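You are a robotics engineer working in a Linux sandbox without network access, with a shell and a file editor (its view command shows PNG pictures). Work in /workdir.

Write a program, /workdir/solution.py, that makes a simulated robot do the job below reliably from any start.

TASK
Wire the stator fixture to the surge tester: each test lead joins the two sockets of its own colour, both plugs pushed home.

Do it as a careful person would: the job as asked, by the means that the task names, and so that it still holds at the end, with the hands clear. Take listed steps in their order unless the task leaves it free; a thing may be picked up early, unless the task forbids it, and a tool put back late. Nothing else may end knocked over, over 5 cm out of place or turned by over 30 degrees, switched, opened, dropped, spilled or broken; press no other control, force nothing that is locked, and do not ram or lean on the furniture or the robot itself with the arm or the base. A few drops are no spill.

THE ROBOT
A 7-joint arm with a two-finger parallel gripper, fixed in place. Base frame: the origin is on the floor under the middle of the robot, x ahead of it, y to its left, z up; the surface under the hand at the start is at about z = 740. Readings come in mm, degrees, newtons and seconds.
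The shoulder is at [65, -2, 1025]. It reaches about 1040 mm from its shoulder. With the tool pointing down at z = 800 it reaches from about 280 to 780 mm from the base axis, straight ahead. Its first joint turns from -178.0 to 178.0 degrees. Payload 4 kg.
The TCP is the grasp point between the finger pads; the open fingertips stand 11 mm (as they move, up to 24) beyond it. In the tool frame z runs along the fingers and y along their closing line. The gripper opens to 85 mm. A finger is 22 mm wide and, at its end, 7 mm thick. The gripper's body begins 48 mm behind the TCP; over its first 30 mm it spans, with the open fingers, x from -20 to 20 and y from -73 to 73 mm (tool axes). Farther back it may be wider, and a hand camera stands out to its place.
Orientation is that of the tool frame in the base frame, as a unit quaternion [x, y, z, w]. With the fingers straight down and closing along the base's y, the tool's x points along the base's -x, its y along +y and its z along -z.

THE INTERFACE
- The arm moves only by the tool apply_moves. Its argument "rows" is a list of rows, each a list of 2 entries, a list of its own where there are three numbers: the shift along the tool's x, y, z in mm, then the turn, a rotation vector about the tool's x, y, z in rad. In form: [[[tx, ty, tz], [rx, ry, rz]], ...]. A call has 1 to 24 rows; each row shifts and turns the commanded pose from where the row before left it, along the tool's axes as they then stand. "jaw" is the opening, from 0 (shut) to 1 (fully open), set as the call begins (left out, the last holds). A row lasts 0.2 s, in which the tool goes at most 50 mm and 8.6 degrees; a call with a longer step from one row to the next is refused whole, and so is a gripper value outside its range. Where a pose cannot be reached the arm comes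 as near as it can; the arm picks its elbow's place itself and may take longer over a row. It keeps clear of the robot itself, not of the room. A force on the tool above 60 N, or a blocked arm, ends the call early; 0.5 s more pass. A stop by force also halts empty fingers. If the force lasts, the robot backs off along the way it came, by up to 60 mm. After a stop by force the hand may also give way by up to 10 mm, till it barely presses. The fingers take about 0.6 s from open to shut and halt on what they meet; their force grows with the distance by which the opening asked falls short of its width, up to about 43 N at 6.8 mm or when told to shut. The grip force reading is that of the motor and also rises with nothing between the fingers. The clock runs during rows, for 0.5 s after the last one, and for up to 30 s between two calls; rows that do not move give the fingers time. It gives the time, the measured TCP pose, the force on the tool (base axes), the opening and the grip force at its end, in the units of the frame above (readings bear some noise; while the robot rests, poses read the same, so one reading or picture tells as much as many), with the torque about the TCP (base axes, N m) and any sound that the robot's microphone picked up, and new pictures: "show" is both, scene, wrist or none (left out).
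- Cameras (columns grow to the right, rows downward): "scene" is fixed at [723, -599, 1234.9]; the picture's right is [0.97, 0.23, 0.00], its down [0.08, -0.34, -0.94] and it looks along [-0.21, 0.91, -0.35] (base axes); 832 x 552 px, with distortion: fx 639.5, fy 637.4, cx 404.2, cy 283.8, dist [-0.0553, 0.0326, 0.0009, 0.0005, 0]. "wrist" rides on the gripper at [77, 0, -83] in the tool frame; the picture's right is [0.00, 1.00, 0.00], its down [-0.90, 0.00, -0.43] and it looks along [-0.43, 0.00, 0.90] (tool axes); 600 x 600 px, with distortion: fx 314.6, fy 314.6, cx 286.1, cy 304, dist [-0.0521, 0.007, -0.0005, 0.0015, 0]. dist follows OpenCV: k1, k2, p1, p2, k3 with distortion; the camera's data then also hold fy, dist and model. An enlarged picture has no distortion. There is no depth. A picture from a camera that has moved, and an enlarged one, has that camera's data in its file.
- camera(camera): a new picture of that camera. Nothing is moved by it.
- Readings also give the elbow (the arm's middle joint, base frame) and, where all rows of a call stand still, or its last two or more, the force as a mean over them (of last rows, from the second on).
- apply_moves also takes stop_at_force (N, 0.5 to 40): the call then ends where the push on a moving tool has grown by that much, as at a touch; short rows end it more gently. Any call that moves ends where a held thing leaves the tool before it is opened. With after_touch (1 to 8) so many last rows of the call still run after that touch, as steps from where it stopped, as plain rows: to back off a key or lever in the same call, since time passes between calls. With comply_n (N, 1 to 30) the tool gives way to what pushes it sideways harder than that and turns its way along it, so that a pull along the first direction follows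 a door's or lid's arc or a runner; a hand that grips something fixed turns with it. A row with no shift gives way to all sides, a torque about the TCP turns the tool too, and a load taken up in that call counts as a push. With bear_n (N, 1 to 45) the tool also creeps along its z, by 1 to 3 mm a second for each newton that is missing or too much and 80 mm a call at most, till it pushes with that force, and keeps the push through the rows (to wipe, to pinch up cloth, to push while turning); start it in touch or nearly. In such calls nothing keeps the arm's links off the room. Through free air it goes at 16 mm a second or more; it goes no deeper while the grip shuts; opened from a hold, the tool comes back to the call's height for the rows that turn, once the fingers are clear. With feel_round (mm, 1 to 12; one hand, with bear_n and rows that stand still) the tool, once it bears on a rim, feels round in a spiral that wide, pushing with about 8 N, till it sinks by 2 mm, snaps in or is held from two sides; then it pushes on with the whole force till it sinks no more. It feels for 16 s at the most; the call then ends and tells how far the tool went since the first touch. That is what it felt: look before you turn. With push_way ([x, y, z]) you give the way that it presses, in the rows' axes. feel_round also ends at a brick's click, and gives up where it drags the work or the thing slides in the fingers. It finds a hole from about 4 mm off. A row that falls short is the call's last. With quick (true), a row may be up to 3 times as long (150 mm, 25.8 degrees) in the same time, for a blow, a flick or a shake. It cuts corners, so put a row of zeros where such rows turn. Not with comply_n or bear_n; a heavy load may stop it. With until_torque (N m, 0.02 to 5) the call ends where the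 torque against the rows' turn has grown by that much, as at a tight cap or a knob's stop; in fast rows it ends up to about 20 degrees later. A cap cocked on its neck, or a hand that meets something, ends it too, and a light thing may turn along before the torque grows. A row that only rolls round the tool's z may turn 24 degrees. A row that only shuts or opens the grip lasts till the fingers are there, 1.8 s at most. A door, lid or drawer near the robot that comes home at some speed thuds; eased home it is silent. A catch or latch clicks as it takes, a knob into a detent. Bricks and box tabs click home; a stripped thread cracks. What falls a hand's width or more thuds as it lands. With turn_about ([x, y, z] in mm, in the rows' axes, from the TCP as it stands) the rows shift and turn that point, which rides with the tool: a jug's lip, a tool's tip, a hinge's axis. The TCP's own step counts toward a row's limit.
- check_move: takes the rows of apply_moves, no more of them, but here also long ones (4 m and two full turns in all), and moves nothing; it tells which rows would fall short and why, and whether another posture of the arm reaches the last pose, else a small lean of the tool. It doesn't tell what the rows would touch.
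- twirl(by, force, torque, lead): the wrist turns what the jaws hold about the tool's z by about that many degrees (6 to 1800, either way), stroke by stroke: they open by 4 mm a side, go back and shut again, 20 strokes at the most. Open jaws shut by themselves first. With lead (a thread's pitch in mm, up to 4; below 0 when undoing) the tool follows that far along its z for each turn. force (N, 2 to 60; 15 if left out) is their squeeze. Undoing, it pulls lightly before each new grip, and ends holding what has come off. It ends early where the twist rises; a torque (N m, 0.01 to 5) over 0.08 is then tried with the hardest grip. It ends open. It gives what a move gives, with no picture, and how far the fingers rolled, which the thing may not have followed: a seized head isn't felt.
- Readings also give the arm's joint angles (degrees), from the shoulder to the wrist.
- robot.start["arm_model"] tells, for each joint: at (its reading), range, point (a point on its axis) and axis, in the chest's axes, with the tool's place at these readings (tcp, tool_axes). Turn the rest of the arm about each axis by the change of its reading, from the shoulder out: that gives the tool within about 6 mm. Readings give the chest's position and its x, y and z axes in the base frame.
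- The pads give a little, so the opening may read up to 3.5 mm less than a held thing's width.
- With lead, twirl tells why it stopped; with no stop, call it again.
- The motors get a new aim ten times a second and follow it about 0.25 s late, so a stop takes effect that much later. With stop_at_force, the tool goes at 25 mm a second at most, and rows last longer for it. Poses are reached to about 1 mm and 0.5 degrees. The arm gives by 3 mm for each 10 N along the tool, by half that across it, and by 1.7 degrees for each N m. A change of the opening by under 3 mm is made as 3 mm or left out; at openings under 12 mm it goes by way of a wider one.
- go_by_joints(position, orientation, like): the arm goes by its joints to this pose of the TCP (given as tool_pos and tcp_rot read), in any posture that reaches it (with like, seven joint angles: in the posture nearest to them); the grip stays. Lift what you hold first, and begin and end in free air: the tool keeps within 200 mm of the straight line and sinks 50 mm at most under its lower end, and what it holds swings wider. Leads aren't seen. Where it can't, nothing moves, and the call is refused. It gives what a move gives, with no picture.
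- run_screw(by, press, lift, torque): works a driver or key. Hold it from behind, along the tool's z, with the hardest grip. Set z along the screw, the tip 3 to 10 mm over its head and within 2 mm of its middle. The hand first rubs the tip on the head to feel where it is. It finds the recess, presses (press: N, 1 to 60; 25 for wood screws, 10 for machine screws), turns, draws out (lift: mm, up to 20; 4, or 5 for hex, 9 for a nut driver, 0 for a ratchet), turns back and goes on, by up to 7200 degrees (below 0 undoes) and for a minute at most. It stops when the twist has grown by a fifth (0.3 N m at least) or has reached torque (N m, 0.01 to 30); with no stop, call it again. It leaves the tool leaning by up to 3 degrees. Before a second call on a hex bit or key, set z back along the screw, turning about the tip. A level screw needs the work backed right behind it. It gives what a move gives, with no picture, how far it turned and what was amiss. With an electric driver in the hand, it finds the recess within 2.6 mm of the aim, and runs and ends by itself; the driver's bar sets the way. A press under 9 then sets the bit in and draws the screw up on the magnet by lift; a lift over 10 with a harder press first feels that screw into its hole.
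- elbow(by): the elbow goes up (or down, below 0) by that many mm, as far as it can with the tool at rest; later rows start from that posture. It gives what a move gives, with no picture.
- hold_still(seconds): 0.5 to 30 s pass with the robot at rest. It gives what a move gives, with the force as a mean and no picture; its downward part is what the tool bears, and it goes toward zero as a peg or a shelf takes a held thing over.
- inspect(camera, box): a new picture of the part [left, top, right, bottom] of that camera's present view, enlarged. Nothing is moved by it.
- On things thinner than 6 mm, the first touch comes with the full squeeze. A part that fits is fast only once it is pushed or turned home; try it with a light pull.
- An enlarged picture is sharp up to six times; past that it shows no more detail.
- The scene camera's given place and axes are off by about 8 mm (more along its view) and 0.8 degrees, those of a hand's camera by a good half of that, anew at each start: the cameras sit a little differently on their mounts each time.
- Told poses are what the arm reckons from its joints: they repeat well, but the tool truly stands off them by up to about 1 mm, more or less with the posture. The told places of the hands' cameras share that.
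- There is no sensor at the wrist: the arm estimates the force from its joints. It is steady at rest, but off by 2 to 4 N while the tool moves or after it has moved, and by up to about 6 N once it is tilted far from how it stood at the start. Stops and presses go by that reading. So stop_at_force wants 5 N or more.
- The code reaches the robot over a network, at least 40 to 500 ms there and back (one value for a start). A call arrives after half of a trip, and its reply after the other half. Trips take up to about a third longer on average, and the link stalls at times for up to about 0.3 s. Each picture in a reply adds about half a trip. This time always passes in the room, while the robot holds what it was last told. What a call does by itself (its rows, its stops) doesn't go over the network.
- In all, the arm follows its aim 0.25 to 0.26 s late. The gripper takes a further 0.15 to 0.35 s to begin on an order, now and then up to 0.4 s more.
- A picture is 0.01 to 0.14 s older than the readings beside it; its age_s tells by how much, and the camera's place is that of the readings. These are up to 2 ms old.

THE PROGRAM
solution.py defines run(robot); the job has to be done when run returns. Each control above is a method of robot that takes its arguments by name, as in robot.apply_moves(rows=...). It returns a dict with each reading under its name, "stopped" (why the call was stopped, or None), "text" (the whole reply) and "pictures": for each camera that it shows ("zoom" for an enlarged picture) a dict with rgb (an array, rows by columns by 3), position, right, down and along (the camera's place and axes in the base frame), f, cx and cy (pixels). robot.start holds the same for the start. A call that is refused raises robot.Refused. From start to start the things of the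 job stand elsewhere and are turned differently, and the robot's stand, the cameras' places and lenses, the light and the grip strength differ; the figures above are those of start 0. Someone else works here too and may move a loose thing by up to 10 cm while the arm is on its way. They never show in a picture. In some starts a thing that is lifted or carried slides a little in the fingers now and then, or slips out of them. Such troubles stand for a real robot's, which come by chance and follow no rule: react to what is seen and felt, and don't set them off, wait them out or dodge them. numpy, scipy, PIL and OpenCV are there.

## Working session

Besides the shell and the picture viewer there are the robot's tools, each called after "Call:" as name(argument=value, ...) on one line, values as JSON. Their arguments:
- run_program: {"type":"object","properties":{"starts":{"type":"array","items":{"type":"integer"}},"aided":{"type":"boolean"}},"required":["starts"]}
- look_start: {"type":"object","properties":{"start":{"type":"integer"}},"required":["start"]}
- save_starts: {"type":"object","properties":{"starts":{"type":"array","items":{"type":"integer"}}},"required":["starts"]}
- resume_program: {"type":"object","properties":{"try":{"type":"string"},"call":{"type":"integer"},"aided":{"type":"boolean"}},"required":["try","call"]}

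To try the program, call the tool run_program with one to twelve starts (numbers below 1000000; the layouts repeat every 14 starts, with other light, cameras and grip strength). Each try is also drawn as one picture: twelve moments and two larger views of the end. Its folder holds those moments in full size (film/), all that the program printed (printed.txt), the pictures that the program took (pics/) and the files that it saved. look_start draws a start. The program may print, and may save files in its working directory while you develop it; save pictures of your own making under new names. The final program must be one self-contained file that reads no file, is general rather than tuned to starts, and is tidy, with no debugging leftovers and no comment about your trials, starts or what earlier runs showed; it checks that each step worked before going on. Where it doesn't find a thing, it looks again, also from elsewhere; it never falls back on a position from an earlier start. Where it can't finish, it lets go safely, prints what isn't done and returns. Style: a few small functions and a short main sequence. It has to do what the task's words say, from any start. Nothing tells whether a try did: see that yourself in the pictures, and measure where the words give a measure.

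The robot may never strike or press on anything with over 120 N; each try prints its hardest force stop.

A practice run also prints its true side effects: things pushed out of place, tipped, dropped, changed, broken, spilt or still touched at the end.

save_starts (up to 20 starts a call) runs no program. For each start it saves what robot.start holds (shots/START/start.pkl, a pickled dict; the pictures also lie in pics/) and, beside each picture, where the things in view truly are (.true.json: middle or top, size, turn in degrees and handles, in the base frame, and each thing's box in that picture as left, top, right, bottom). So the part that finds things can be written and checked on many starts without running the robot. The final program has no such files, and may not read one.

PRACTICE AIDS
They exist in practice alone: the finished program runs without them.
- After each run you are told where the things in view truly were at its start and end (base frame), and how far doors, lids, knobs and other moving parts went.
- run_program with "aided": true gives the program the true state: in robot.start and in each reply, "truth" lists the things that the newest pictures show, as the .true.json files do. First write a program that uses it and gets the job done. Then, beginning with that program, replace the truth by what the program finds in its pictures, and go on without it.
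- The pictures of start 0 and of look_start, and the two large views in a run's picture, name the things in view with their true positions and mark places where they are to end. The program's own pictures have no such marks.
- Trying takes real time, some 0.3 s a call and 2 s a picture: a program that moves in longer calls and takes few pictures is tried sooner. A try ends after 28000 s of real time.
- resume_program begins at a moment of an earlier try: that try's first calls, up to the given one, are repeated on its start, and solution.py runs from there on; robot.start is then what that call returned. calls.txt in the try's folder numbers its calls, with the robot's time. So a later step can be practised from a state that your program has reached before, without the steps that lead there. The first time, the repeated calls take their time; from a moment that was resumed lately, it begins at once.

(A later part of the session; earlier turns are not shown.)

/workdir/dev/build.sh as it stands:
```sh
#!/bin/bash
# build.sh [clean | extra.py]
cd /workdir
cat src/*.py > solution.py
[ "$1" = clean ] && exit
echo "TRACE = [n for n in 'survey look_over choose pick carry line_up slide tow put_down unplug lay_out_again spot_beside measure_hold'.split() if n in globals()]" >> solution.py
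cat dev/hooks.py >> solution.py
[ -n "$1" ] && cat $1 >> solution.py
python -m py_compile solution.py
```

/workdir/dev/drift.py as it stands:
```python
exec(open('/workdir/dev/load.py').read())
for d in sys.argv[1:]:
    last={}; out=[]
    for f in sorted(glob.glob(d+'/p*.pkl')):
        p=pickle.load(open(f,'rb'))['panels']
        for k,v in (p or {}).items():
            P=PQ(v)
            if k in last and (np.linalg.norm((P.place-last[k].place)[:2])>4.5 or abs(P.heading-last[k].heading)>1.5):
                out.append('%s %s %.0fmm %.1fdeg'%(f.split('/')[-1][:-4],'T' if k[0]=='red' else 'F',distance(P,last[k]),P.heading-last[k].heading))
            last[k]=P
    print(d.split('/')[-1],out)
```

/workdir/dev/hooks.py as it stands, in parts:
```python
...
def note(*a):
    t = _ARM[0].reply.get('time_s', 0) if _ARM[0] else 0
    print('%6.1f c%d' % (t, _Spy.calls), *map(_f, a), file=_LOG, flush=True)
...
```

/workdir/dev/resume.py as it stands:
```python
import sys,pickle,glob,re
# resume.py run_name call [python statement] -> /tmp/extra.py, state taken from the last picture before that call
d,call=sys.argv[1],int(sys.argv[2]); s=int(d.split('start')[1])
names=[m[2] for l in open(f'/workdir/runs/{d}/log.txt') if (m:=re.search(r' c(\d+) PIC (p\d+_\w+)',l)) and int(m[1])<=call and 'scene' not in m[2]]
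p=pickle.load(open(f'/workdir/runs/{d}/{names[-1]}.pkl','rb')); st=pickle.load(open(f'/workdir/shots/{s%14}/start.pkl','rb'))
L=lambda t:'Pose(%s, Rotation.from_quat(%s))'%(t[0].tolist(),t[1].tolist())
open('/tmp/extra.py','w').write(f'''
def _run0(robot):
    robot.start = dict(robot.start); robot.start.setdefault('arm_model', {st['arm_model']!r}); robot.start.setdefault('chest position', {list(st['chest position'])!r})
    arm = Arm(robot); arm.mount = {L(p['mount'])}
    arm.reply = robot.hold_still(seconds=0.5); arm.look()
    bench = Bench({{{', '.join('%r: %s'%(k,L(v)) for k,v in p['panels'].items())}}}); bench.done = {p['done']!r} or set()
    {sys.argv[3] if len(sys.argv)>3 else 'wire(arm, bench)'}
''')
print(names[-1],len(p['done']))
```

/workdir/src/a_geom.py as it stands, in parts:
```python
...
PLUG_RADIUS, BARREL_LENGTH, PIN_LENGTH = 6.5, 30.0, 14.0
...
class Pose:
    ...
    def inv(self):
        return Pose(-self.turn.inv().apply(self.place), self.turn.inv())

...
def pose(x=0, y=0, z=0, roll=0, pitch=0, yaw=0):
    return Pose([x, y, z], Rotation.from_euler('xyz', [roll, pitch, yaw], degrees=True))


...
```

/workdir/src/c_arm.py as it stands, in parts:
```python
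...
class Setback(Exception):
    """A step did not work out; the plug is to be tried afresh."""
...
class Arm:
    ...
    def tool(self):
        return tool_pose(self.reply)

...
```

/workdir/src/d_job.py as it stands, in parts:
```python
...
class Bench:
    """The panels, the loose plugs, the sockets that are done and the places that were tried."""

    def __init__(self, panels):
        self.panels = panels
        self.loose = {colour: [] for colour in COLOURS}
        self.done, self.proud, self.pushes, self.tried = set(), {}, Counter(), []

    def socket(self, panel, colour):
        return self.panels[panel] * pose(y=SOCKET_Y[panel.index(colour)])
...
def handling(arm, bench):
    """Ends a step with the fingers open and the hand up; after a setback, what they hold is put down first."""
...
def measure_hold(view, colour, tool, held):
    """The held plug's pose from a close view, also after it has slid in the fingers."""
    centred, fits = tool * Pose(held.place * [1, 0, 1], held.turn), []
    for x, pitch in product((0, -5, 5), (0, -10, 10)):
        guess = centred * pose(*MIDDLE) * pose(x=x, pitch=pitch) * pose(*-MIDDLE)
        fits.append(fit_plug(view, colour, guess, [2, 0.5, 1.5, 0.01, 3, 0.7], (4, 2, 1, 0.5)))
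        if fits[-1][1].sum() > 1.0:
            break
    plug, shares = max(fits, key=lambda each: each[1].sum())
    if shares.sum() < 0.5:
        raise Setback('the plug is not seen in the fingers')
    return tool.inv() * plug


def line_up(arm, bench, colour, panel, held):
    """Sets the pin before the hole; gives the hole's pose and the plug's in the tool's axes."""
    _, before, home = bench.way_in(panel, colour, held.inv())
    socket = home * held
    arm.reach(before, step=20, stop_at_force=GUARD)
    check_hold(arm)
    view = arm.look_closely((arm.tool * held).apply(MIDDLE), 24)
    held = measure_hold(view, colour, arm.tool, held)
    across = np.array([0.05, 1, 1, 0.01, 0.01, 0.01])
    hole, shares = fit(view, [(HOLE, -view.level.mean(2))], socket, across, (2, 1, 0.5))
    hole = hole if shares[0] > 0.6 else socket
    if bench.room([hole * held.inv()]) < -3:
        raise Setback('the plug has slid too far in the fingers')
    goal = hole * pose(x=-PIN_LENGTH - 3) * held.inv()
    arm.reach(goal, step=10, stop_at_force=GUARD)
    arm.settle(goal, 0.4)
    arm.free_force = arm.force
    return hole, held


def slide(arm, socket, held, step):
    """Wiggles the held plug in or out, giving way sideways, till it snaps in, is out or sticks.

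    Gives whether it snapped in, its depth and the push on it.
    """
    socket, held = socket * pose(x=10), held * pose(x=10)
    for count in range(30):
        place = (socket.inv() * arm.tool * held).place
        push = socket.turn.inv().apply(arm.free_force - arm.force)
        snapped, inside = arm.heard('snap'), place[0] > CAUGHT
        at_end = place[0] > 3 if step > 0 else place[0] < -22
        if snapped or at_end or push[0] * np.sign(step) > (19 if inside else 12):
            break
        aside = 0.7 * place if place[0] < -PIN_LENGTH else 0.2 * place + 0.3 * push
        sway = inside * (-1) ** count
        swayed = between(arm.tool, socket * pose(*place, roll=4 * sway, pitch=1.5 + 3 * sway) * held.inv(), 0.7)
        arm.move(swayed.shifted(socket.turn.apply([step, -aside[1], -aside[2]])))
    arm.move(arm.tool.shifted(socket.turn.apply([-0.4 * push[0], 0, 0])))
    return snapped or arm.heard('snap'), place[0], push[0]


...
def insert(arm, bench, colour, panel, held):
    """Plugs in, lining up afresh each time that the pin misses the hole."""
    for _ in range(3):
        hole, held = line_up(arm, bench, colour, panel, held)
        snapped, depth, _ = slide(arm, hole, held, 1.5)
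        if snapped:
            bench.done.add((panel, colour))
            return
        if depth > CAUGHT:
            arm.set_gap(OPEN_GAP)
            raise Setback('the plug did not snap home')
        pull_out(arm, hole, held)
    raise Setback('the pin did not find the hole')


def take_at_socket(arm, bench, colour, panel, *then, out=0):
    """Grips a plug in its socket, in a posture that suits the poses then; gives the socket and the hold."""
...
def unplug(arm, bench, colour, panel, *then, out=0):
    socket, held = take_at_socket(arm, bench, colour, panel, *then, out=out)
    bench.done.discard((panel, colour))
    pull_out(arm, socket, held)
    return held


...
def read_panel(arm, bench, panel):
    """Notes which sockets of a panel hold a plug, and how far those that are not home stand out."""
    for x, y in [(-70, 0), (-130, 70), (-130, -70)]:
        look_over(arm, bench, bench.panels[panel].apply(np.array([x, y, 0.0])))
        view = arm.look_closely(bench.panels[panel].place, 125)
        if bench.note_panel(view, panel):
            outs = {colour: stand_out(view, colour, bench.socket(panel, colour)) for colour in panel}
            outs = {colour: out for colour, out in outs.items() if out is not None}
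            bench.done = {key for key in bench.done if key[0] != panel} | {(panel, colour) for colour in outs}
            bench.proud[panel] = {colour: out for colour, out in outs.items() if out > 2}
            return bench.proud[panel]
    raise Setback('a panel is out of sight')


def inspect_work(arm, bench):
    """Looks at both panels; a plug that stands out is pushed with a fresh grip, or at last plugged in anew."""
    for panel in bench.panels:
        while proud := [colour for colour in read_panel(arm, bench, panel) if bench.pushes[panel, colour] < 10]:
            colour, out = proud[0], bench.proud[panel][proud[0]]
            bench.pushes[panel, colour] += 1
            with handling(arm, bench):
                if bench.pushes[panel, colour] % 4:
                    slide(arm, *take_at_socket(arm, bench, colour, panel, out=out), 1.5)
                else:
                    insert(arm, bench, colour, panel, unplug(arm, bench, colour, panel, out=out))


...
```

```bash
cd /workdir && python - <<'E'
p='src/d_job.py'; s=open(p).read()
def rep(a,b):
    global s
    assert s.count(a)==1,a
    s=s.replace(a,b)
rep('''    """The panels, the loose plugs, the sockets that are done and the places that were tried."""''',
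    '''    """The panels, the loose plugs, the sockets that hold a plug or were heard to latch, and the places tried."""''')
rep("self.done, self.proud, self.pushes, self.tried = set(), {}, Counter(), []","self.done, self.latched, self.proud, self.pushes, self.tried = set(), set(), {}, Counter(), []")
rep("""        raise Setback('the plug is not seen in the fingers')
    return tool.inv() * plug
""","""        raise Setback('the plug is not seen in the fingers')
    return tool.inv() * plug if shares.min() > 0.2 else held
""")
rep("goal = hole * pose(x=-PIN_LENGTH - 3) * held.inv()","goal = hole * pose(x=-PIN_LENGTH - 12) * held.inv()")
rep("    for count in range(30):\n        place","    for count in range(40):\n        place")
rep("at_end = place[0] > 3 if step > 0","at_end = place[0] > 6 if step > 0")
rep('''    """Plugs in, lining up afresh each time that the pin misses the hole."""
''','''    """Plugs in, lining up afresh each time that the pin misses the hole."""
    bench.latched.discard((panel, colour))
''')
rep("""            bench.done.add((panel, colour))
            return
""","""            bench.done.add((panel, colour))
            bench.latched.add((panel, colour))
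            return
""")
rep("""            bench.proud[panel] = {colour: out for colour, out in outs.items() if out > 2}
""","""            bench.proud[panel] = {colour: out for colour, out in outs.items()
                                  if out > 2 or (panel, colour) not in bench.latched}
""")
rep('''    """Looks at both panels; a plug that stands out is pushed with a fresh grip, or at last plugged in anew."""''',
    '''    """Looks at both panels; a plug that is not home is pushed with a fresh grip, or at last plugged in anew."""''')
rep("""                if bench.pushes[panel, colour] % 4:
                    slide(arm, *take_at_socket(arm, bench, colour, panel, out=out), 1.5)
                else:
                    insert(arm, bench, colour, panel, unplug(arm, bench, colour, panel, out=out))
""","""                if bench.pushes[panel, colour] % 3 == 0:
                    insert(arm, bench, colour, panel, unplug(arm, bench, colour, panel, out=out))
                elif slide(arm, *take_at_socket(arm, bench, colour, panel, out=out), 1.5)[0]:
                    bench.latched.add((panel, colour))
""")
open(p,'w').write(s)
E
awk 'length>120' src/*.py | wc -l
python dev/resume.py 028_start303 420 "bench.latched = set(bench.done); inspect_work(arm, bench); note('LATCHED', len(bench.latched), len(bench.done))"; dev/build.sh /tmp/extra.py; grep -n " c41[6-9] \| c42[0-3] " runs/028_start303/log.txt | cut -c1-120; sed -n 415,423p runs/028_start303/calls.txt | cut -c1-150
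```

```text
0
p050_line_up 8
486: 719.2 c416 slide  <557.5 -84.3 787.8|0.0 -0.0 1.3> <-16.4 0.5 31.2|-179.7 -23.7 179.9> 1.50 -> [False 3.10 9.05] J 
487: 733.5 c422 travel -> None J [54, 28, 92, 120, -44, 54, -132]
488: 733.5 c423 PIC p051_hover
489: 733.5 c423 look_over   [487.49, -86.27, 787.7] -> {blue:[<481.5 148.4 746.4|-0.0 0.1 55.2>]} J 
415 718.1 s apply_moves
416 719.2 s apply_moves
417 721.2 s apply_moves
418 722.4 s apply_moves
419 723.5 s apply_moves
420 730.5 s apply_moves
421 732.1 s check_move
422 733.5 s apply_moves
423 733.9 s camera
```

Call:
resume_program(try="028_start303", call=420, aided=true)

```text
start 303: the program ran to its end; ended at 765 s after 30 calls; force stops 0; side effects: none; picture: runs/030_start303/film.png
truly, at the start (base frame, mm): blue test lead middle [387.0, 186.0, 743.0]; blue test plug middle [501.0, 216.0, 746.0], turned -90.0 degrees; blue test plug middle [501.0, 156.0, 746.0], turned -90.0 degrees; green test lead middle [373.0, -34.0, 743.0]; green test plug middle [470.0, 32.0, 746.0], turned -70.0 degrees; green test plug middle [490.0, -24.0, 746.0], turned -70.0 degrees; red test lead middle [328.0, -58.0, 744.0]; red test plug middle [444.0, -73.0, 747.0], turned -112.0 degrees; red test plug middle [420.0, -135.0, 746.0], turned -115.0 degrees; black test lead middle [368.0, -354.0, 743.0]; black test plug middle [486.0, -357.0, 746.0], turned -107.0 degrees; black test plug middle [469.0, -415.0, 746.0], turned -107.0 degrees; yellow test lead middle [356.0, -463.0, 743.0]; yellow test plug middle [471.0, -489.0, 746.0], turned -118.0 degrees; yellow test plug middle [444.0, -542.0, 746.0], turned -118.0 degrees
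truly, at the end (base frame, mm): blue test lead middle [420.0, -11.0, 754.0]; blue test plug middle [473.0, 139.0, 747.0], turned -34.0 degrees; blue test plug middle [545.0, -85.0, 788.0], turned -89.0 degrees; green test lead middle [471.0, -260.0, 778.0]; green test plug middle [546.0, -157.0, 788.0], turned -88.0 degrees; green test plug middle [559.0, -364.0, 788.0], turned 80.0 degrees; red test lead middle [474.0, -153.0, 767.0]; red test plug middle [544.0, -13.0, 788.0], turned -88.0 degrees; red test plug middle [571.0, -293.0, 788.0], turned -100.0 degrees; black test lead middle [478.0, -258.0, 771.0]; black test plug middle [554.0, -399.0, 788.0], turned -100.0 degrees; black test plug middle [547.0, -121.0, 788.0], turned -88.0 degrees; yellow test lead middle [480.0, -188.0, 788.0]; yellow test plug middle [566.0, -328.0, 788.0], turned -100.0 degrees; yellow test plug middle [545.0, -49.0, 788.0], turned -88.0 degrees; stator fixture middle [685.0, -348.0, 781.0], turned -99.0 degrees
END done 9 sim 764.1 real 54
```

```bash
cd /workdir && grep -v "fit <\|PIC\|travel\|look_over" runs/030_start303/log.txt | cut -c1-170; python dev/resume.py 028_start302 236 "held = pose(-13.9, 0.1, 29.8, 179.8, -25.3, -179.7); bench.latched = set(bench.done); probe_run(arm, bench, held)"; cat >> /tmp/extra.py <<'E'
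def probe_run(arm, bench, held):
    panel = next(p for p in bench.panels if p[0] == 'red')
    with suppress(Setback), handling(arm, bench):
        insert(arm, bench, 'black', panel, held)
    note('LATCHED', len(bench.latched), len(bench.done))
E
dev/build.sh /tmp/extra.py
```

```text
 733.6 c6 seats T {red:0.50 yellow:0.50 blue:1.00 black:0.50 green:1.00} [green black red yellow]
 736.6 c9   elbow None -36.87 [44.10 31.00 86.00 122.60 -64.30 51.80 -101.50]
 747.7 c17 push <-1.1 0.2 -0.1|0.0 0.0 0.0> [0.09, -0.5, 0.1] None 12.90
 748.7 c18 push <-1.2 0.4 -0.7|3.0 3.0 -0.1> [4.14, -2.79, 1.2] None 12.90
 748.7 c19   HEARD snap
 749.8 c19 push <-0.5 0.1 -0.7|-2.1 0.0 -0.2> [3.36, -2.07, 0.3] snap 12.90
 750.8 c20 slide  <557.3 -84.8 787.6|0.0 -0.0 1.2> <-14.3 0.3 29.0|-179.8 -24.6 179.8> 1.50 -> [True -0.49 3.36] J 
 760.7 c26 seats T {red:0.50 yellow:0.00 blue:0.50 black:0.50 green:1.00} [green black blue red yellow]
 764.1 c30 seats F {blue:None red:0.50 yellow:-0.50 green:0.50 black:-1.00} [yellow green black red]
 764.1 c30 LATCHED 9 9
p035_carry 5
```

Call:
resume_program(try="028_start302", call=236, aided=true)

```text
start 302: the program ran to its end; ended at 358 s after 28 calls; force stops 0; side effects: none; picture: runs/031_start302/film.png
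truly, at the start (base frame, mm): blue test lead middle [213.0, 641.0, 743.0]; blue test plug middle [298.0, 722.0, 746.0], turned -62.0 degrees; blue test plug middle [327.0, 669.0, 746.0], turned -62.0 degrees; green test lead middle [269.0, 400.0, 743.0]; green test plug middle [339.0, 496.0, 746.0], turned -51.0 degrees; green test plug middle [377.0, 449.0, 746.0], turned -51.0 degrees; red test lead middle [360.0, 364.0, 743.0]; red test plug middle [448.0, 443.0, 746.0], turned -63.0 degrees; red test plug middle [475.0, 389.0, 746.0], turned -63.0 degrees; black test lead middle [524.0, 126.0, 743.0]; black test plug middle [528.0, 244.0, 746.0], turned -17.0 degrees; black test plug middle [586.0, 227.0, 746.0], turned -17.0 degrees; yellow test lead middle [685.0, 154.0, 743.0]; yellow test plug middle [793.0, 202.0, 746.0], turned -80.0 degrees; yellow test plug middle [803.0, 143.0, 746.0], turned -80.0 degrees; surge tester middle [529.0, 553.0, 815.0], turned -45.0 degrees
truly, at the end (base frame, mm): blue test lead middle [213.0, 641.0, 743.0]; blue test plug middle [298.0, 722.0, 746.0], turned -62.0 degrees; blue test plug middle [327.0, 669.0, 746.0], turned -62.0 degrees; green test lead middle [530.0, 348.0, 771.0]; green test plug middle [530.0, 451.0, 788.0], turned -44.0 degrees; green test plug middle [646.0, 322.0, 788.0], turned -64.0 degrees; red test lead middle [456.0, 406.0, 763.0]; red test plug middle [428.0, 553.0, 788.0], turned -44.0 degrees; red test plug middle [615.0, 387.0, 788.0], turned -64.0 degrees; black test lead middle [507.0, 321.0, 765.0]; black test plug middle [501.0, 472.0, 787.0], turned -44.0 degrees; black test plug middle [662.0, 290.0, 788.0], turned -64.0 degrees; yellow test lead middle [685.0, 154.0, 743.0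]; yellow test plug middle [793.0, 202.0, 746.0], turned -80.0 degrees; yellow test plug middle [803.0, 143.0, 746.0], turned -80.0 degrees; surge tester middle [529.0, 553.0, 815.0], turned -45.0 degrees
END done 5 sim 358.1 real 61
```

```bash
cd /workdir && grep -v "fit <\|PIC\|travel\|look_over" runs/031_start302/log.txt | cut -c1-150
```

```text
 332.1 c4 measure_hold  black <467.6 440.0 808.3|-180.0 25.6 -134.7> <-13.9 0.1 29.8|179.8 -25.3 -179.7> -> <-13.9 0.1 29.8|179.8 -25.3 -179.7> J 
 336.4 c8 line_up   black T <-13.9 0.1 29.8|179.8 -25.3 -179.7> -> [<512.7 486.2 788.6|0.0 -0.0 45.3> <-13.9 0.1 29.8|179.8 -25.3 -179.7>] J [89, 73, 
 336.4 c8 push <-25.0 0.5 0.3|0.1 0.3 0.4> [0.0, 0.0, 0.0] None 12.80
 337.2 c9 push <-23.9 0.3 1.4|-0.1 0.8 -0.1> [-1.36, -2.18, -0.4] None 12.80
 338.0 c10 push <-22.8 -0.2 0.1|0.0 1.5 -0.0> [-1.01, -2.54, -2.1] None 12.80
 338.8 c11 push <-22.1 -0.3 0.0|0.1 1.4 0.1> [1.4, -1.99, -3.0] None 12.80
 339.5 c12 push <-21.1 -0.4 0.0|0.1 1.6 0.0> [3.24, -1.29, -3.2] None 12.80
 340.2 c13 push <-18.5 -0.3 -0.1|-0.1 1.5 -0.0> [0.64, 0.07, -1.4] None 12.80
 341.0 c14 push <-17.6 -0.2 -0.2|-0.1 1.5 -0.0> [2.55, -0.02, -1.7] None 12.80
 341.8 c15 push <-17.1 -0.4 -0.4|-0.0 1.6 -0.0> [5.44, -0.67, -2.0] None 12.80
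 342.5 c16 push <-16.8 -0.4 -0.4|0.1 1.7 -0.2> [8.2, 0.23, -2.4] None 12.80
 343.2 c17 push <-16.0 -0.5 -0.6|-0.1 1.9 -0.2> [9.69, 0.44, -2.1] None 12.80
 344.0 c18 push <-15.5 -0.5 -0.9|-0.1 1.7 0.1> [9.55, 1.43, -2.8] None 12.80
 344.8 c19 push <-15.0 -0.3 -0.8|0.2 1.5 -0.2> [12.38, 0.14, -1.7] None 12.80
 345.5 c20 slide  <512.7 486.2 788.6|0.0 -0.0 45.3> <-13.9 0.1 29.8|179.8 -25.3 -179.7> 1.50 -> [False -14.98 12.38] J 
 345.5 c20 push <-14.9 -0.2 -0.2|0.2 1.0 -0.1> [1.64, 1.76, 1.6] None 12.80
 346.4 c21 push <-15.1 -0.3 0.4|-0.1 0.8 -0.3> [-5.21, 3.85, 3.9] None 12.80
 347.1 c22 push <-15.4 0.0 0.6|-0.5 1.1 0.2> [-10.65, 4.94, 5.8] None 12.80
 347.9 c23 push <-17.6 0.6 1.1|0.1 1.0 -0.1> [-12.14, 3.33, 4.3] None 12.80
 348.6 c24 slide  <512.7 486.2 788.6|0.0 -0.0 45.3> <-13.9 0.1 29.8|179.8 -25.3 -179.7> -3 -> [False -17.62 -12.14] J 
 358.1 c28 LATCHED 5 5
```

```bash
cd /workdir && dev/build.sh && cp solution.py dev/solution_032.py
```

```text
(no output)
```

Call:
run_program(starts=[406,407,409,411,412,414,415,416,417,419,426,428])

```text
start 406: the program ran to its end; ended at 1072 s after 695 calls; force stops 0; side effects: none; picture: runs/032_start406/film.png
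truly, at the start (base frame, mm): blue test lead middle [242.0, 443.0, 744.0]; blue test plug middle [260.0, 560.0, 746.0], turned -23.0 degrees; blue test plug middle [315.0, 536.0, 746.0], turned -23.0 degrees; green test lead middle [259.0, 373.0, 744.0]; green test plug middle [354.0, 443.0, 747.0], turned -68.0 degrees; green test plug middle [376.0, 388.0, 746.0], turned -68.0 degrees; red test lead middle [381.0, 233.0, 743.0]; red test plug middle [421.0, 344.0, 746.0], turned -34.0 degrees; red test plug middle [470.0, 310.0, 746.0], turned -34.0 degrees; black test lead middle [530.0, 119.0, 743.0]; black test plug middle [598.0, 215.0, 746.0], turned -50.0 degrees; black test plug middle [637.0, 169.0, 746.0], turned -50.0 degrees; yellow test lead middle [736.0, 99.0, 743.0]; yellow test plug middle [845.0, 145.0, 746.0], turned -82.0 degrees; yellow test plug middle [853.0, 86.0, 746.0], turned -82.0 degrees; surge tester middle [529.0, 482.0, 815.0], turned -45.0 degrees
truly, at the end (base frame, mm): blue test lead middle [507.0, 314.0, 780.0]; blue test plug middle [623.0, 330.0, 788.0], turned 138.0 degrees; blue test plug middle [481.0, 432.0, 788.0], turned 137.0 degrees; green test lead middle [563.0, 260.0, 775.0]; green test plug middle [704.0, 259.0, 788.0], turned -42.0 degrees; green test plug middle [533.0, 382.0, 788.0], turned -43.0 degrees; red test lead middle [489.0, 335.0, 765.0]; red test plug middle [428.0, 481.0, 788.0], turned -43.0 degrees; red test plug middle [651.0, 307.0, 788.0], turned -42.0 degrees; black test lead middle [568.0, 260.0, 765.0]; black test plug middle [507.0, 407.0, 788.0], turned -43.0 degrees; black test plug middle [732.0, 236.0, 788.0], turned -42.0 degrees; yellow test lead middle [518.0, 314.0, 776.0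]; yellow test plug middle [678.0, 283.0, 788.0], turned -42.0 degrees; yellow test plug middle [455.0, 457.0, 788.0], turned -43.0 degrees; stator fixture middle [758.0, 374.0, 781.0], turned -41.0 degrees
Trying again: the move was cut short.
Trying again: the move was cut short.
Trying again: the fingers do not hold the barrel.
Trying again: the plug did not snap home.
Trying again: the plug does not lie as it was seen.
Trying again: the plug does not lie as it was seen.
Trying again: the fingers do not hold the barrel.
END done 10 sim 1070.6 real 2613

start 407: the program ran to its end; ended at 908 s after 546 calls; force stops 0; side effects: none; picture: runs/032_start407/film.png
truly, at the start (base frame, mm): blue test lead middle [86.0, 441.0, 744.0]; blue test plug middle [125.0, 557.0, 746.0], turned -30.0 degrees; blue test plug middle [174.0, 513.0, 746.0], turned -36.0 degrees; green test lead middle [149.0, 446.0, 743.0]; green test plug middle [254.0, 498.0, 746.0], turned -80.0 degrees; green test plug middle [269.0, 440.0, 746.0], turned -75.0 degrees; red test lead middle [279.0, 286.0, 743.0]; red test plug middle [348.0, 381.0, 746.0], turned -51.0 degrees; red test plug middle [386.0, 335.0, 746.0], turned -51.0 degrees; black test lead middle [422.0, 103.0, 744.0]; black test plug middle [481.0, 212.0, 746.0], turned -41.0 degrees; black test plug middle [517.0, 163.0, 746.0], turned -37.0 degrees; yellow test lead middle [420.0, 37.0, 743.0]; yellow test plug middle [527.0, 89.0, 747.0], turned -78.0 degrees; yellow test plug middle [531.0, 47.0, 746.0], turned -68.0 degrees; surge tester middle [423.0, 518.0, 815.0], turned -45.0 degrees
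truly, at the end (base frame, mm): blue test lead middle [386.0, 355.0, 776.0]; blue test plug middle [515.0, 378.0, 788.0], turned -58.0 degrees; blue test plug middle [376.0, 467.0, 788.0], turned -43.0 degrees; green test lead middle [441.0, 301.0, 774.0]; green test plug middle [429.0, 418.0, 788.0], turned 137.0 degrees; green test plug middle [573.0, 286.0, 788.0], turned -58.0 degrees; red test lead middle [368.0, 372.0, 764.0]; red test plug middle [324.0, 517.0, 788.0], turned -43.0 degrees; red test plug middle [535.0, 347.0, 788.0], turned -58.0 degrees; black test lead middle [450.0, 310.0, 773.0]; black test plug middle [592.0, 256.0, 788.0], turned -58.0 degrees; black test plug middle [402.0, 443.0, 788.0], turned -43.0 degrees; yellow test lead middle [394.0, 343.0, 770.0]; yellow test plug middle [554.0, 316.0, 788.0], turned -58.0 degrees; yellow test plug middle [350.0, 492.0, 788.0], turned -43.0 degrees; surge tester middle [425.0, 520.0, 815.0], turned -43.0 degrees
Trying again: the move was cut short.
END done 10 sim 906.5 real 2331

start 409: the program ran to its end; ended at 698 s after 503 calls; force stops 0; side effects: none; picture: runs/032_start409/film.png
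truly, at the start (base frame, mm): blue test lead middle [256.0, 378.0, 743.0]; blue test plug middle [310.0, 483.0, 746.0], turned -42.0 degrees; blue test plug middle [355.0, 442.0, 746.0], turned -42.0 degrees; green test lead middle [302.0, 260.0, 743.0]; green test plug middle [362.0, 362.0, 746.0], turned -45.0 degrees; green test plug middle [404.0, 319.0, 746.0], turned -45.0 degrees; red test lead middle [364.0, 190.0, 743.0]; red test plug middle [438.0, 282.0, 746.0], turned -53.0 degrees; red test plug middle [474.0, 234.0, 746.0], turned -53.0 degrees; black test lead middle [459.0, -22.0, 742.0]; black test plug middle [482.0, 94.0, 746.0], turned -26.0 degrees; black test plug middle [536.0, 68.0, 746.0], turned -26.0 degrees; yellow test lead middle [575.0, -80.0, 743.0]; yellow test plug middle [667.0, -5.0, 746.0], turned -65.0 degrees; yellow test plug middle [692.0, -59.0, 746.0], turned -65.0 degrees; surge tester middle [529.0, 412.0, 815.0], turned -45.0 degrees
truly, at the end (base frame, mm): blue test lead middle [494.0, 251.0, 771.0]; blue test plug middle [625.0, 274.0, 788.0], turned -53.0 degrees; blue test plug middle [479.0, 361.0, 788.0], turned -45.0 degrees; green test lead middle [556.0, 193.0, 768.0]; green test plug middle [691.0, 188.0, 788.0], turned -53.0 degrees; green test plug middle [530.0, 310.0, 788.0], turned -45.0 degrees; red test lead middle [480.0, 268.0, 765.0]; red test plug middle [428.0, 412.0, 788.0], turned -44.0 degrees; red test plug middle [647.0, 245.0, 788.0], turned -53.0 degrees; black test lead middle [548.0, 186.0, 765.0]; black test plug middle [503.0, 335.0, 788.0], turned -44.0 degrees; black test plug middle [713.0, 160.0, 788.0], turned -53.0 degrees; yellow test lead middle [505.0, 244.0, 778.0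]; yellow test plug middle [669.0, 217.0, 788.0], turned -53.0 degrees; yellow test plug middle [453.0, 387.0, 788.0], turned -45.0 degrees; stator fixture middle [766.0, 290.0, 781.0], turned -53.0 degrees
Trying again: the plug does not lie as it was seen.
Trying again: 421.8023959338175 is not a number from -400 to 400.
END done 10 sim 697.6 real 2054

start 411: the program ran to its end; ended at 718 s after 487 calls; force stops 0; side effects: none; picture: runs/032_start411/film.png
truly, at the start (base frame, mm): blue test lead middle [405.0, 59.0, 743.0]; blue test plug middle [485.0, 147.0, 746.0], turned -57.0 degrees; blue test plug middle [517.0, 96.0, 746.0], turned -57.0 degrees; green test lead middle [342.0, -92.0, 743.0]; green test plug middle [435.0, -19.0, 746.0], turned -66.0 degrees; green test plug middle [459.0, -74.0, 746.0], turned -66.0 degrees; red test lead middle [328.0, -187.0, 743.0]; red test plug middle [430.0, -127.0, 746.0], turned -74.0 degrees; red test plug middle [446.0, -185.0, 746.0], turned -74.0 degrees; black test lead middle [253.0, -285.0, 742.0]; black test plug middle [370.0, -270.0, 746.0], turned -97.0 degrees; black test plug middle [363.0, -329.0, 746.0], turned -97.0 degrees; yellow test lead middle [422.0, -563.0, 743.0]; yellow test plug middle [540.0, -567.0, 746.0], turned -107.0 degrees; yellow test plug middle [523.0, -624.0, 746.0], turned -107.0 degrees; surge tester middle [615.0, -133.0, 815.0], turned -90.0 degrees
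truly, at the end (base frame, mm): blue test lead middle [440.0, -211.0, 771.0]; blue test plug middle [510.0, -303.0, 788.0], turned -88.0 degrees; blue test plug middle [546.0, -135.0, 788.0], turned -89.0 degrees; green test lead middle [447.0, -304.0, 775.0]; green test plug middle [514.0, -411.0, 788.0], turned -88.0 degrees; green test plug middle [548.0, -207.0, 788.0], turned -88.0 degrees; red test lead middle [470.0, -199.0, 773.0]; red test plug middle [512.0, -339.0, 788.0], turned -88.0 degrees; red test plug middle [545.0, -63.0, 788.0], turned -88.0 degrees; black test lead middle [451.0, -307.0, 765.0]; black test plug middle [547.0, -171.0, 788.0], turned -88.0 degrees; black test plug middle [517.0, -447.0, 788.0], turned -88.0 degrees; yellow test lead middle [455.0, -237.0, 774.0]; yellow test plug middle [514.0, -375.0, 788.0], turned -87.0 degrees; yellow test plug middle [545.0, -99.0, 788.0], turned -88.0 degrees; surge tester middle [617.0, -134.0, 815.0], turned -89.0 degrees
END done 10 sim 716.9 real 2103

start 412: the program did not end by itself; ended at 637 s after 433 calls; force stops 0; side effects: test lead yellow fixture plug is still touched; picture: runs/032_start412/film.png
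truly, at the start (base frame, mm): blue test lead middle [161.0, 407.0, 741.0]; blue test plug middle [208.0, 514.0, 746.0], turned -39.0 degrees; blue test plug middle [256.0, 478.0, 747.0], turned -40.0 degrees; green test lead middle [244.0, 468.0, 751.0]; green test plug middle [316.0, 563.0, 746.0], turned -73.0 degrees; green test plug middle [334.0, 506.0, 746.0], turned -73.0 degrees; red test lead middle [325.0, 384.0, 743.0]; red test plug middle [388.0, 483.0, 746.0], turned -47.0 degrees; red test plug middle [429.0, 439.0, 746.0], turned -47.0 degrees; black test lead middle [416.0, 218.0, 743.0]; black test plug middle [452.0, 331.0, 746.0], turned -32.0 degrees; black test plug middle [503.0, 299.0, 746.0], turned -32.0 degrees; yellow test lead middle [583.0, 19.0, 743.0]; yellow test plug middle [605.0, 136.0, 746.0], turned -25.0 degrees; yellow test plug middle [659.0, 110.0, 746.0], turned -25.0 degrees
truly, at the end (base frame, mm): blue test lead middle [409.0, 405.0, 766.0]; blue test plug middle [442.0, 537.0, 788.0], turned -45.0 degrees; blue test plug middle [540.0, 401.0, 788.0], turned -47.0 degrees; green test lead middle [491.0, 361.0, 778.0]; green test plug middle [615.0, 323.0, 788.0], turned -47.0 degrees; green test plug middle [494.0, 487.0, 788.0], turned -45.0 degrees; red test lead middle [417.0, 428.0, 764.0]; red test plug middle [392.0, 589.0, 788.0], turned -44.0 degrees; red test plug middle [565.0, 375.0, 788.0], turned -47.0 degrees; black test lead middle [492.0, 349.0, 766.0]; black test plug middle [469.0, 513.0, 788.0], turned -45.0 degrees; black test plug middle [639.0, 297.0, 788.0], turned -47.0 degrees; yellow test lead middle [435.0, 391.0, 804.0]; yellow test plug middle [590.0, 349.0, 788.0], turned -47.0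 degrees; yellow test plug middle [390.0, 534.0, 853.0], turned -45.0 degrees; surge tester middle [493.0, 588.0, 815.0], turned -45.0 degrees
Trying again: the plug does not lie as it was seen.

start 414: the program ran to its end; ended at 807 s after 553 calls; force stops 0; side effects: none; picture: runs/032_start414/film.png
truly, at the start (base frame, mm): blue test lead middle [212.0, 641.0, 743.0]; blue test plug middle [298.0, 722.0, 746.0], turned -62.0 degrees; blue test plug middle [327.0, 669.0, 746.0], turned -62.0 degrees; green test lead middle [269.0, 400.0, 743.0]; green test plug middle [339.0, 496.0, 746.0], turned -51.0 degrees; green test plug middle [377.0, 449.0, 746.0], turned -51.0 degrees; red test lead middle [360.0, 364.0, 743.0]; red test plug middle [448.0, 443.0, 746.0], turned -63.0 degrees; red test plug middle [475.0, 389.0, 746.0], turned -63.0 degrees; black test lead middle [524.0, 126.0, 743.0]; black test plug middle [528.0, 244.0, 746.0], turned -17.0 degrees; black test plug middle [586.0, 227.0, 746.0], turned -17.0 degrees; yellow test lead middle [685.0, 154.0, 743.0]; yellow test plug middle [793.0, 203.0, 746.0], turned -80.0 degrees; yellow test plug middle [803.0, 143.0, 746.0], turned -80.0 degrees
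truly, at the end (base frame, mm): blue test lead middle [474.0, 393.0, 774.0]; blue test plug middle [599.0, 419.0, 788.0], turned -64.0 degrees; blue test plug middle [479.0, 503.0, 788.0], turned -45.0 degrees; green test lead middle [527.0, 344.0, 769.0]; green test plug middle [529.0, 452.0, 788.0], turned -45.0 degrees; green test plug middle [647.0, 322.0, 788.0], turned -64.0 degrees; red test lead middle [459.0, 404.0, 763.0]; red test plug middle [428.0, 553.0, 788.0], turned -44.0 degrees; red test plug middle [615.0, 387.0, 788.0], turned -64.0 degrees; black test lead middle [519.0, 336.0, 775.0]; black test plug middle [663.0, 290.0, 788.0], turned -64.0 degrees; black test plug middle [504.0, 477.0, 788.0], turned -44.0 degrees; yellow test lead middle [481.0, 389.0, 778.0]; yellow test plug middle [630.0, 354.0, 788.0], turned -64.0 degrees; yellow test plug middle [453.0, 528.0, 788.0], turned -45.0 degrees; stator fixture middle [740.0, 408.0, 781.0], turned -64.0 degrees
Trying again: the move was cut short.
END done 10 sim 805.0 real 2306

start 415: the program ran to its end; ended at 849 s after 517 calls; force stops 0; side effects: none; picture: runs/032_start415/film.png
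truly, at the start (base frame, mm): blue test lead middle [387.0, 186.0, 743.0]; blue test plug middle [501.0, 216.0, 746.0], turned -90.0 degrees; blue test plug middle [501.0, 156.0, 746.0], turned -90.0 degrees; green test lead middle [373.0, -34.0, 743.0]; green test plug middle [470.0, 32.0, 746.0], turned -70.0 degrees; green test plug middle [490.0, -24.0, 746.0], turned -70.0 degrees; red test lead middle [328.0, -58.0, 744.0]; red test plug middle [444.0, -73.0, 747.0], turned -112.0 degrees; red test plug middle [420.0, -135.0, 746.0], turned -115.0 degrees; black test lead middle [368.0, -354.0, 743.0]; black test plug middle [486.0, -357.0, 746.0], turned -107.0 degrees; black test plug middle [469.0, -415.0, 746.0], turned -107.0 degrees; yellow test lead middle [356.0, -463.0, 743.0]; yellow test plug middle [471.0, -489.0, 746.0], turned -118.0 degrees; yellow test plug middle [444.0, -542.0, 746.0], turned -118.0 degrees
truly, at the end (base frame, mm): blue test lead middle [468.0, -176.0, 779.0]; blue test plug middle [578.0, -257.0, 788.0], turned -100.0 degrees; blue test plug middle [543.0, -83.0, 788.0], turned -90.0 degrees; green test lead middle [478.0, -258.0, 777.0]; green test plug middle [544.0, -155.0, 788.0], turned -90.0 degrees; green test plug middle [560.0, -364.0, 788.0], turned 80.0 degrees; red test lead middle [475.0, -152.0, 768.0]; red test plug middle [544.0, -11.0, 788.0], turned -89.0 degrees; red test plug middle [571.0, -293.0, 788.0], turned -100.0 degrees; black test lead middle [476.0, -257.0, 770.0]; black test plug middle [554.0, -399.0, 788.0], turned -100.0 degrees; black test plug middle [544.0, -119.0, 788.0], turned -89.0 degrees; yellow test lead middle [479.0, -187.0, 786.0]; yellow test plug middle [566.0, -328.0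, 788.0], turned -100.0 degrees; yellow test plug middle [544.0, -47.0, 788.0], turned -89.0 degrees; stator fixture middle [685.0, -348.0, 781.0], turned -99.0 degrees
END done 10 sim 847.7 real 2242

start 416: the program ran to its end; ended at 779 s after 520 calls; force stops 0; side effects: none; picture: runs/032_start416/film.png
truly, at the start (base frame, mm): blue test lead middle [141.0, 578.0, 743.0]; blue test plug middle [195.0, 683.0, 746.0], turned -42.0 degrees; blue test plug middle [240.0, 642.0, 746.0], turned -42.0 degrees; green test lead middle [192.0, 410.0, 743.0]; green test plug middle [236.0, 520.0, 746.0], turned -37.0 degrees; green test plug middle [284.0, 484.0, 746.0], turned -37.0 degrees; red test lead middle [310.0, 304.0, 743.0]; red test plug middle [321.0, 421.0, 746.0], turned -20.0 degrees; red test plug middle [378.0, 401.0, 746.0], turned -20.0 degrees; black test lead middle [383.0, 151.0, 743.0]; black test plug middle [485.0, 212.0, 746.0], turned -74.0 degrees; black test plug middle [501.0, 154.0, 746.0], turned -74.0 degrees; yellow test lead middle [483.0, 87.0, 743.0]; yellow test plug middle [578.0, 158.0, 746.0], turned -68.0 degrees; yellow test plug middle [600.0, 103.0, 746.0], turned -68.0 degrees; surge tester middle [423.0, 518.0, 815.0], turned -45.0 degrees
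truly, at the end (base frame, mm): blue test lead middle [368.0, 347.0, 780.0]; blue test plug middle [496.0, 359.0, 788.0], turned -53.0 degrees; blue test plug middle [374.0, 468.0, 788.0], turned -44.0 degrees; green test lead middle [444.0, 291.0, 775.0]; green test plug middle [426.0, 418.0, 788.0], turned -44.0 degrees; green test plug middle [562.0, 273.0, 788.0], turned 128.0 degrees; red test lead middle [358.0, 365.0, 765.0]; red test plug middle [323.0, 518.0, 788.0], turned -43.0 degrees; red test plug middle [518.0, 330.0, 788.0], turned -53.0 degrees; black test lead middle [428.0, 297.0, 767.0]; black test plug middle [583.0, 244.0, 788.0], turned -53.0 degrees; black test plug middle [400.0, 443.0, 788.0], turned -44.0 degrees; yellow test lead middle [388.0, 342.0, 780.0]; yellow test plug middle [540.0, 302.0, 788.0], turned -52.0 degrees; yellow test plug middle [348.0, 492.0, 788.0], turned -43.0 degrees; surge tester middle [424.0, 519.0, 815.0], turned -44.0 degrees
END done 10 sim 777.8 real 2214

start 417: the program ran to its end; ended at 668 s after 473 calls; force stops 0; side effects: none; picture: runs/032_start417/film.png
truly, at the start (base frame, mm): blue test lead middle [421.0, 35.0, 743.0]; blue test plug middle [532.0, 74.0, 746.0], turned -86.0 degrees; blue test plug middle [537.0, 14.0, 746.0], turned -86.0 degrees; green test lead middle [330.0, -27.0, 743.0]; green test plug middle [447.0, -40.0, 746.0], turned -111.0 degrees; green test plug middle [426.0, -96.0, 746.0], turned -111.0 degrees; red test lead middle [391.0, -250.0, 743.0]; red test plug middle [487.0, -180.0, 746.0], turned -69.0 degrees; red test plug middle [509.0, -236.0, 746.0], turned -69.0 degrees; black test lead middle [325.0, -343.0, 743.0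]; black test plug middle [429.0, -287.0, 746.0], turned -77.0 degrees; black test plug middle [443.0, -345.0, 746.0], turned -77.0 degrees; yellow test lead middle [236.0, -501.0, 740.0]; yellow test plug middle [352.0, -478.0, 746.0], turned -93.0 degrees; yellow test plug middle [349.0, -537.0, 746.0], turned -93.0 degrees
truly, at the end (base frame, mm): blue test lead middle [491.0, -223.0, 773.0]; blue test plug middle [609.0, -298.0, 788.0], turned -110.0 degrees; blue test plug middle [544.0, -133.0, 788.0], turned -90.0 degrees; green test lead middle [478.0, -301.0, 765.0]; green test plug middle [573.0, -399.0, 788.0], turned -110.0 degrees; green test plug middle [544.0, -205.0, 788.0], turned -89.0 degrees; red test lead middle [486.0, -196.0, 764.0]; red test plug middle [544.0, -61.0, 788.0], turned -90.0 degrees; red test plug middle [596.0, -331.0, 788.0], turned -110.0 degrees; black test lead middle [464.0, -296.0, 765.0]; black test plug middle [544.0, -169.0, 788.0], turned -90.0 degrees; black test plug middle [561.0, -433.0, 788.0], turned -110.0 degrees; yellow test lead middle [481.0, -229.0, 778.0]; yellow test plug middle [585.0, -366.0, 788.0], turned -110.0 degrees; yellow test plug middle [543.0, -97.0, 788.0], turned -90.0 degrees; surge tester middle [615.0, -133.0, 815.0], turned -90.0 degrees
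END done 10 sim 667.4 real 1995

start 419: the program ran to its end; ended at 829 s after 533 calls; force stops 0; side effects: none; picture: runs/032_start419/film.png
truly, at the start (base frame, mm): blue test lead middle [122.0, 511.0, 743.0]; blue test plug middle [193.0, 606.0, 746.0], turned -52.0 degrees; blue test plug middle [230.0, 558.0, 746.0], turned -52.0 degrees; green test lead middle [176.0, 385.0, 743.0]; green test plug middle [239.0, 485.0, 746.0], turned -47.0 degrees; green test plug middle [280.0, 441.0, 746.0], turned -47.0 degrees; red test lead middle [235.0, 251.0, 743.0]; red test plug middle [304.0, 352.0, 746.0], turned -48.0 degrees; red test plug middle [340.0, 298.0, 746.0], turned -49.0 degrees; black test lead middle [367.0, 223.0, 743.0]; black test plug middle [428.0, 326.0, 746.0], turned -40.0 degrees; black test plug middle [467.0, 284.0, 746.0], turned -46.0 degrees; yellow test lead middle [624.0, 172.0, 743.0]; yellow test plug middle [730.0, 224.0, 746.0], turned -78.0 degrees; yellow test plug middle [742.0, 165.0, 746.0], turned -78.0 degrees
truly, at the end (base frame, mm): blue test lead middle [399.0, 359.0, 778.0]; blue test plug middle [533.0, 393.0, 788.0], turned -48.0 degrees; blue test plug middle [372.0, 467.0, 788.0], turned -44.0 degrees; green test lead middle [470.0, 310.0, 772.0]; green test plug middle [423.0, 416.0, 788.0], turned -45.0 degrees; green test plug middle [605.0, 313.0, 788.0], turned 131.0 degrees; red test lead middle [385.0, 379.0, 771.0]; red test plug middle [322.0, 518.0, 788.0], turned -44.0 degrees; red test plug middle [557.0, 367.0, 788.0], turned -48.0 degrees; black test lead middle [460.0, 303.0, 764.0]; black test plug middle [398.0, 442.0, 788.0], turned -45.0 degrees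; black test plug middle [630.0, 287.0, 788.0], turned -48.0 degrees; yellow test lead middle [413.0, 357.0, 781.0]; yellow test plug middle [581.0, 340.0, 788.0], turned -48.0 degrees; yellow test plug middle [346.0, 492.0, 788.0], turned -45.0 degrees; surge tester middle [423.0, 518.0, 815.0], turned -45.0 degrees
END done 10 sim 827.6 real 2295

start 426: the program ran to its end; ended at 830 s after 550 calls; force stops 0; side effects: none; picture: runs/032_start426/film.png
truly, at the start (base frame, mm): blue test lead middle [161.0, 407.0, 741.0]; blue test plug middle [208.0, 514.0, 746.0], turned -39.0 degrees; blue test plug middle [256.0, 477.0, 747.0], turned -40.0 degrees; green test lead middle [244.0, 467.0, 751.0]; green test plug middle [316.0, 563.0, 746.0], turned -73.0 degrees; green test plug middle [334.0, 506.0, 746.0], turned -73.0 degrees; red test lead middle [325.0, 384.0, 743.0]; red test plug middle [388.0, 483.0, 746.0], turned -47.0 degrees; red test plug middle [429.0, 439.0, 746.0], turned -47.0 degrees; black test lead middle [417.0, 218.0, 743.0]; black test plug middle [452.0, 331.0, 746.0], turned -32.0 degrees; black test plug middle [503.0, 299.0, 746.0], turned -32.0 degrees; yellow test lead middle [583.0, 19.0, 743.0]; yellow test plug middle [605.0, 136.0, 746.0], turned -25.0 degrees; yellow test plug middle [659.0, 110.0, 746.0], turned -25.0 degrees
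truly, at the end (base frame, mm): blue test lead middle [440.0, 410.0, 771.0]; blue test plug middle [443.0, 538.0, 788.0], turned -45.0 degrees; blue test plug middle [541.0, 401.0, 788.0], turned -47.0 degrees; green test lead middle [502.0, 362.0, 785.0]; green test plug middle [615.0, 323.0, 788.0], turned -47.0 degrees; green test plug middle [493.0, 486.0, 788.0], turned -45.0 degrees; red test lead middle [418.0, 430.0, 763.0]; red test plug middle [392.0, 589.0, 788.0], turned -44.0 degrees; red test plug middle [565.0, 375.0, 788.0], turned -47.0 degrees; black test lead middle [491.0, 349.0, 766.0]; black test plug middle [469.0, 513.0, 788.0], turned -45.0 degrees; black test plug middle [639.0, 296.0, 788.0], turned -47.0 degrees; yellow test lead middle [446.0, 397.0, 777.0]; yellow test plug middle [590.0, 349.0, 788.0], turned -47.0 degrees; yellow test plug middle [418.0, 563.0, 788.0], turned -44.0 degrees; surge tester middle [494.0, 588.0, 815.0], turned -45.0 degrees
END done 10 sim 829.3 real 2336

start 428: the program ran to its end; ended at 1062 s after 528 calls; force stops 0; side effects: none; picture: runs/032_start428/film.png
truly, at the start (base frame, mm): blue test lead middle [212.0, 641.0, 743.0]; blue test plug middle [298.0, 722.0, 746.0], turned -62.0 degrees; blue test plug middle [327.0, 669.0, 746.0], turned -62.0 degrees; green test lead middle [269.0, 400.0, 743.0]; green test plug middle [339.0, 496.0, 746.0], turned -51.0 degrees; green test plug middle [377.0, 449.0, 746.0], turned -51.0 degrees; red test lead middle [360.0, 364.0, 743.0]; red test plug middle [448.0, 443.0, 746.0], turned -63.0 degrees; red test plug middle [475.0, 389.0, 746.0], turned -63.0 degrees; black test lead middle [524.0, 126.0, 743.0];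 black test plug middle [528.0, 244.0, 746.0], turned -17.0 degrees; black test plug middle [586.0, 227.0, 746.0], turned -17.0 degrees; yellow test lead middle [685.0, 154.0, 743.0]; yellow test plug middle [793.0, 203.0, 746.0], turned -80.0 degrees; yellow test plug middle [803.0, 143.0, 746.0], turned -80.0 degrees
truly, at the end (base frame, mm): blue test lead middle [468.0, 394.0, 780.0]; blue test plug middle [599.0, 419.0, 788.0], turned -64.0 degrees; blue test plug middle [478.0, 502.0, 788.0], turned -45.0 degrees; green test lead middle [530.0, 346.0, 770.0]; green test plug middle [530.0, 452.0, 788.0], turned -45.0 degrees; green test plug middle [647.0, 322.0, 788.0], turned -64.0 degrees; red test lead middle [458.0, 404.0, 763.0]; red test plug middle [427.0, 553.0, 788.0], turned -44.0 degrees; red test plug middle [615.0, 387.0, 788.0], turned -64.0 degrees; black test lead middle [515.0, 333.0, 774.0]; black test plug middle [662.0, 290.0, 788.0], turned -64.0 degrees; black test plug middle [504.0, 477.0, 788.0], turned -45.0 degrees; yellow test lead middle [483.0, 390.0, 778.0]; yellow test plug middle [631.0, 355.0, 788.0], turned -64.0 degrees; yellow test plug middle [453.0, 527.0, 788.0], turned -44.0 degrees; surge tester middle [529.0, 553.0, 815.0], turned -45.0 degrees
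END done 10 sim 1058.7 real 2498
```

```bash
cd /workdir; ls runs/032_start412 | grep -v "^p0"; cat runs/032_start412/printed.txt | tail; tail -5 runs/032_start412/log.txt | cut -c1-200; tail -3 runs/032_start412/calls.txt; ls -l --time-style=full-iso runs/032_start412/*.pkl | awk '{print $7,$9}' | sed -n '1p;$p'; python dev/drift.py runs/032_start* | cut -c1-200; grep -B3 -A3 REFUSED runs/032_start409/log.txt | cut -c1-220; grep -h "SETBACK\|STOP\|False" runs/032_start406/log.txt | cut -c1-200
```

```text
calls.txt
film
film.png
log.txt
pics
printed.txt
solution.py
Trying again: the plug does not lie as it was seen.
 600.4 c427   fit <-0.6 -0.1 -0.2|-0.0 0.1 -0.3> [0.9, 0.52]
 600.4 c427   fit <-7.0 1.2 -0.1|0.0 -0.2 -0.6> [0.62, 0.27]
 600.4 c427   fit <-4.1 1.5 -0.0|0.0 -0.0 6.6> [0.33, 0.38]
 600.4 c427   fit <0.1 -0.0 -0.3|-0.0 0.1 -0.1> [0.9, 0.52]
 607.3 c431 pick   yellow <682.3 113.1 746.4|-0.0 0.0 -18.0> <-25.1 0.0 20.8|180.0 25.0 180.0> -> <-14.3 0.0 29.9|179.7 -24.9 -180.0> J [19, 49, 0, 95, -136, -21, -76]
431 607.3 s apply_moves
432 635.7 s apply_moves
433 637.0 s camera
05:54:10.153637575 runs/032_start412/p001_hover.pkl
06:14:03.086507488 runs/032_start412/p053_pick.pkl
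032_start406 []
032_start407 []
032_start409 []
032_start411 []
032_start412 []
032_start414 []
032_start415 []
032_start416 []
032_start417 []
032_start419 []
032_start426 []
032_start428 []
 274.1 c213 PIC p028_hover
 274.1 c213 look_over   [487.9, 108.25, 746.46] -> {black:[<487.3 107.3 746.5|-0.0 -0.1 65.3> <540.7 81.5 746.5|-0.0 -0.1 65.4>] blue:[] yellow:[<680.6 0.3 746.5|0.0 0.1 21.4>]} J 
 274.1 c213 choose   black [<487.3 107.3 746.5|-0.0 -0.1 65.3> <540.7 81.5 746.5|-0.0 -0.1 65.4>] -> [<540.7 81.5 746.5|-0.0 -0.1 65.4> F <-25.1 0.0 20.8|180.0 25.0 180.0> [route]] J 
 278.5 c216   REFUSED elbow 421.8023959338175 is not a number from -400 to 400
 280.4 c218 travel -> None J [-14, 51, -98, 117, 76, 69, 112]
 280.4 c219 PIC p029_hover
 280.4 c219 look_over   [437.35, 321.81, 786.87] -> {black:[] blue:[<363.2 453.5 746.4|0.0 0.1 48.4> <318.5 494.9 746.4|-0.0 -0.0 49.3>] yellow:[]} J 
  95.8 c73   STOP apply_moves stopped in row 2: the held thing left the tool; the commanded pose is now the measured one [-0.20 0.60 0.00] [469.30 311.40 826.50]
  98.6 c73 carry SETBACK the move was cut short <469.3 311.4 826.5|179.8 25.0 179.7> [5.70 67.10 -79.10 109.40 94.70 82.50 64.70] 0.00
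 306.8 c224   STOP apply_moves stopped in row 2: the held thing left the tool; the commanded pose is now the measured one [0.00 0.30 -0.90] [366.40 384.90 815.40]
 309.4 c224 carry SETBACK the move was cut short <366.4 384.9 815.4|179.8 24.4 -158.6> [51.80 35.00 -12.60 117.10 -110.10 -23.80 -103.70] 0.00
 403.3 c304 slide  <539.8 391.2 789.1|0.0 -0.0 45.4> <-14.6 0.5 29.7|-179.8 -25.1 179.8> -3 -> [False -23.99 -0.28] J 
 511.7 c352 pick SETBACK the fingers do not hold the barrel <227.1 489.3 767.2|179.6 24.6 -50.5> [26.90 59.40 -51.10 101.90 -139.80 -29.40 38.30] 3.60
 606.9 c415 slide  <713.9 270.2 788.9|-0.0 -0.0 48.8> <-13.4 0.3 29.9|-179.6 -18.8 -180.0> 1.50 -> [False 1.54 20.59] J 
 820.1 c540 pick SETBACK the plug does not lie as it was seen <257.2 533.3 822.0|179.9 25.0 -131.5> [40.20 56.00 -60.40 103.60 -92.00 -55.70 -93.50] 17.70
 846.6 c558 pick SETBACK the plug does not lie as it was seen <257.1 534.3 820.5|179.9 25.0 -131.4> [40.60 55.90 -59.80 103.50 -92.00 -55.20 -93.30] 17.70
 883.1 c581 pick SETBACK the fingers do not hold the barrel <238.4 532.8 767.8|180.0 25.3 -112.4> [36.80 62.80 -59.70 108.70 -79.60 -47.80 -83.50] 3.20
```

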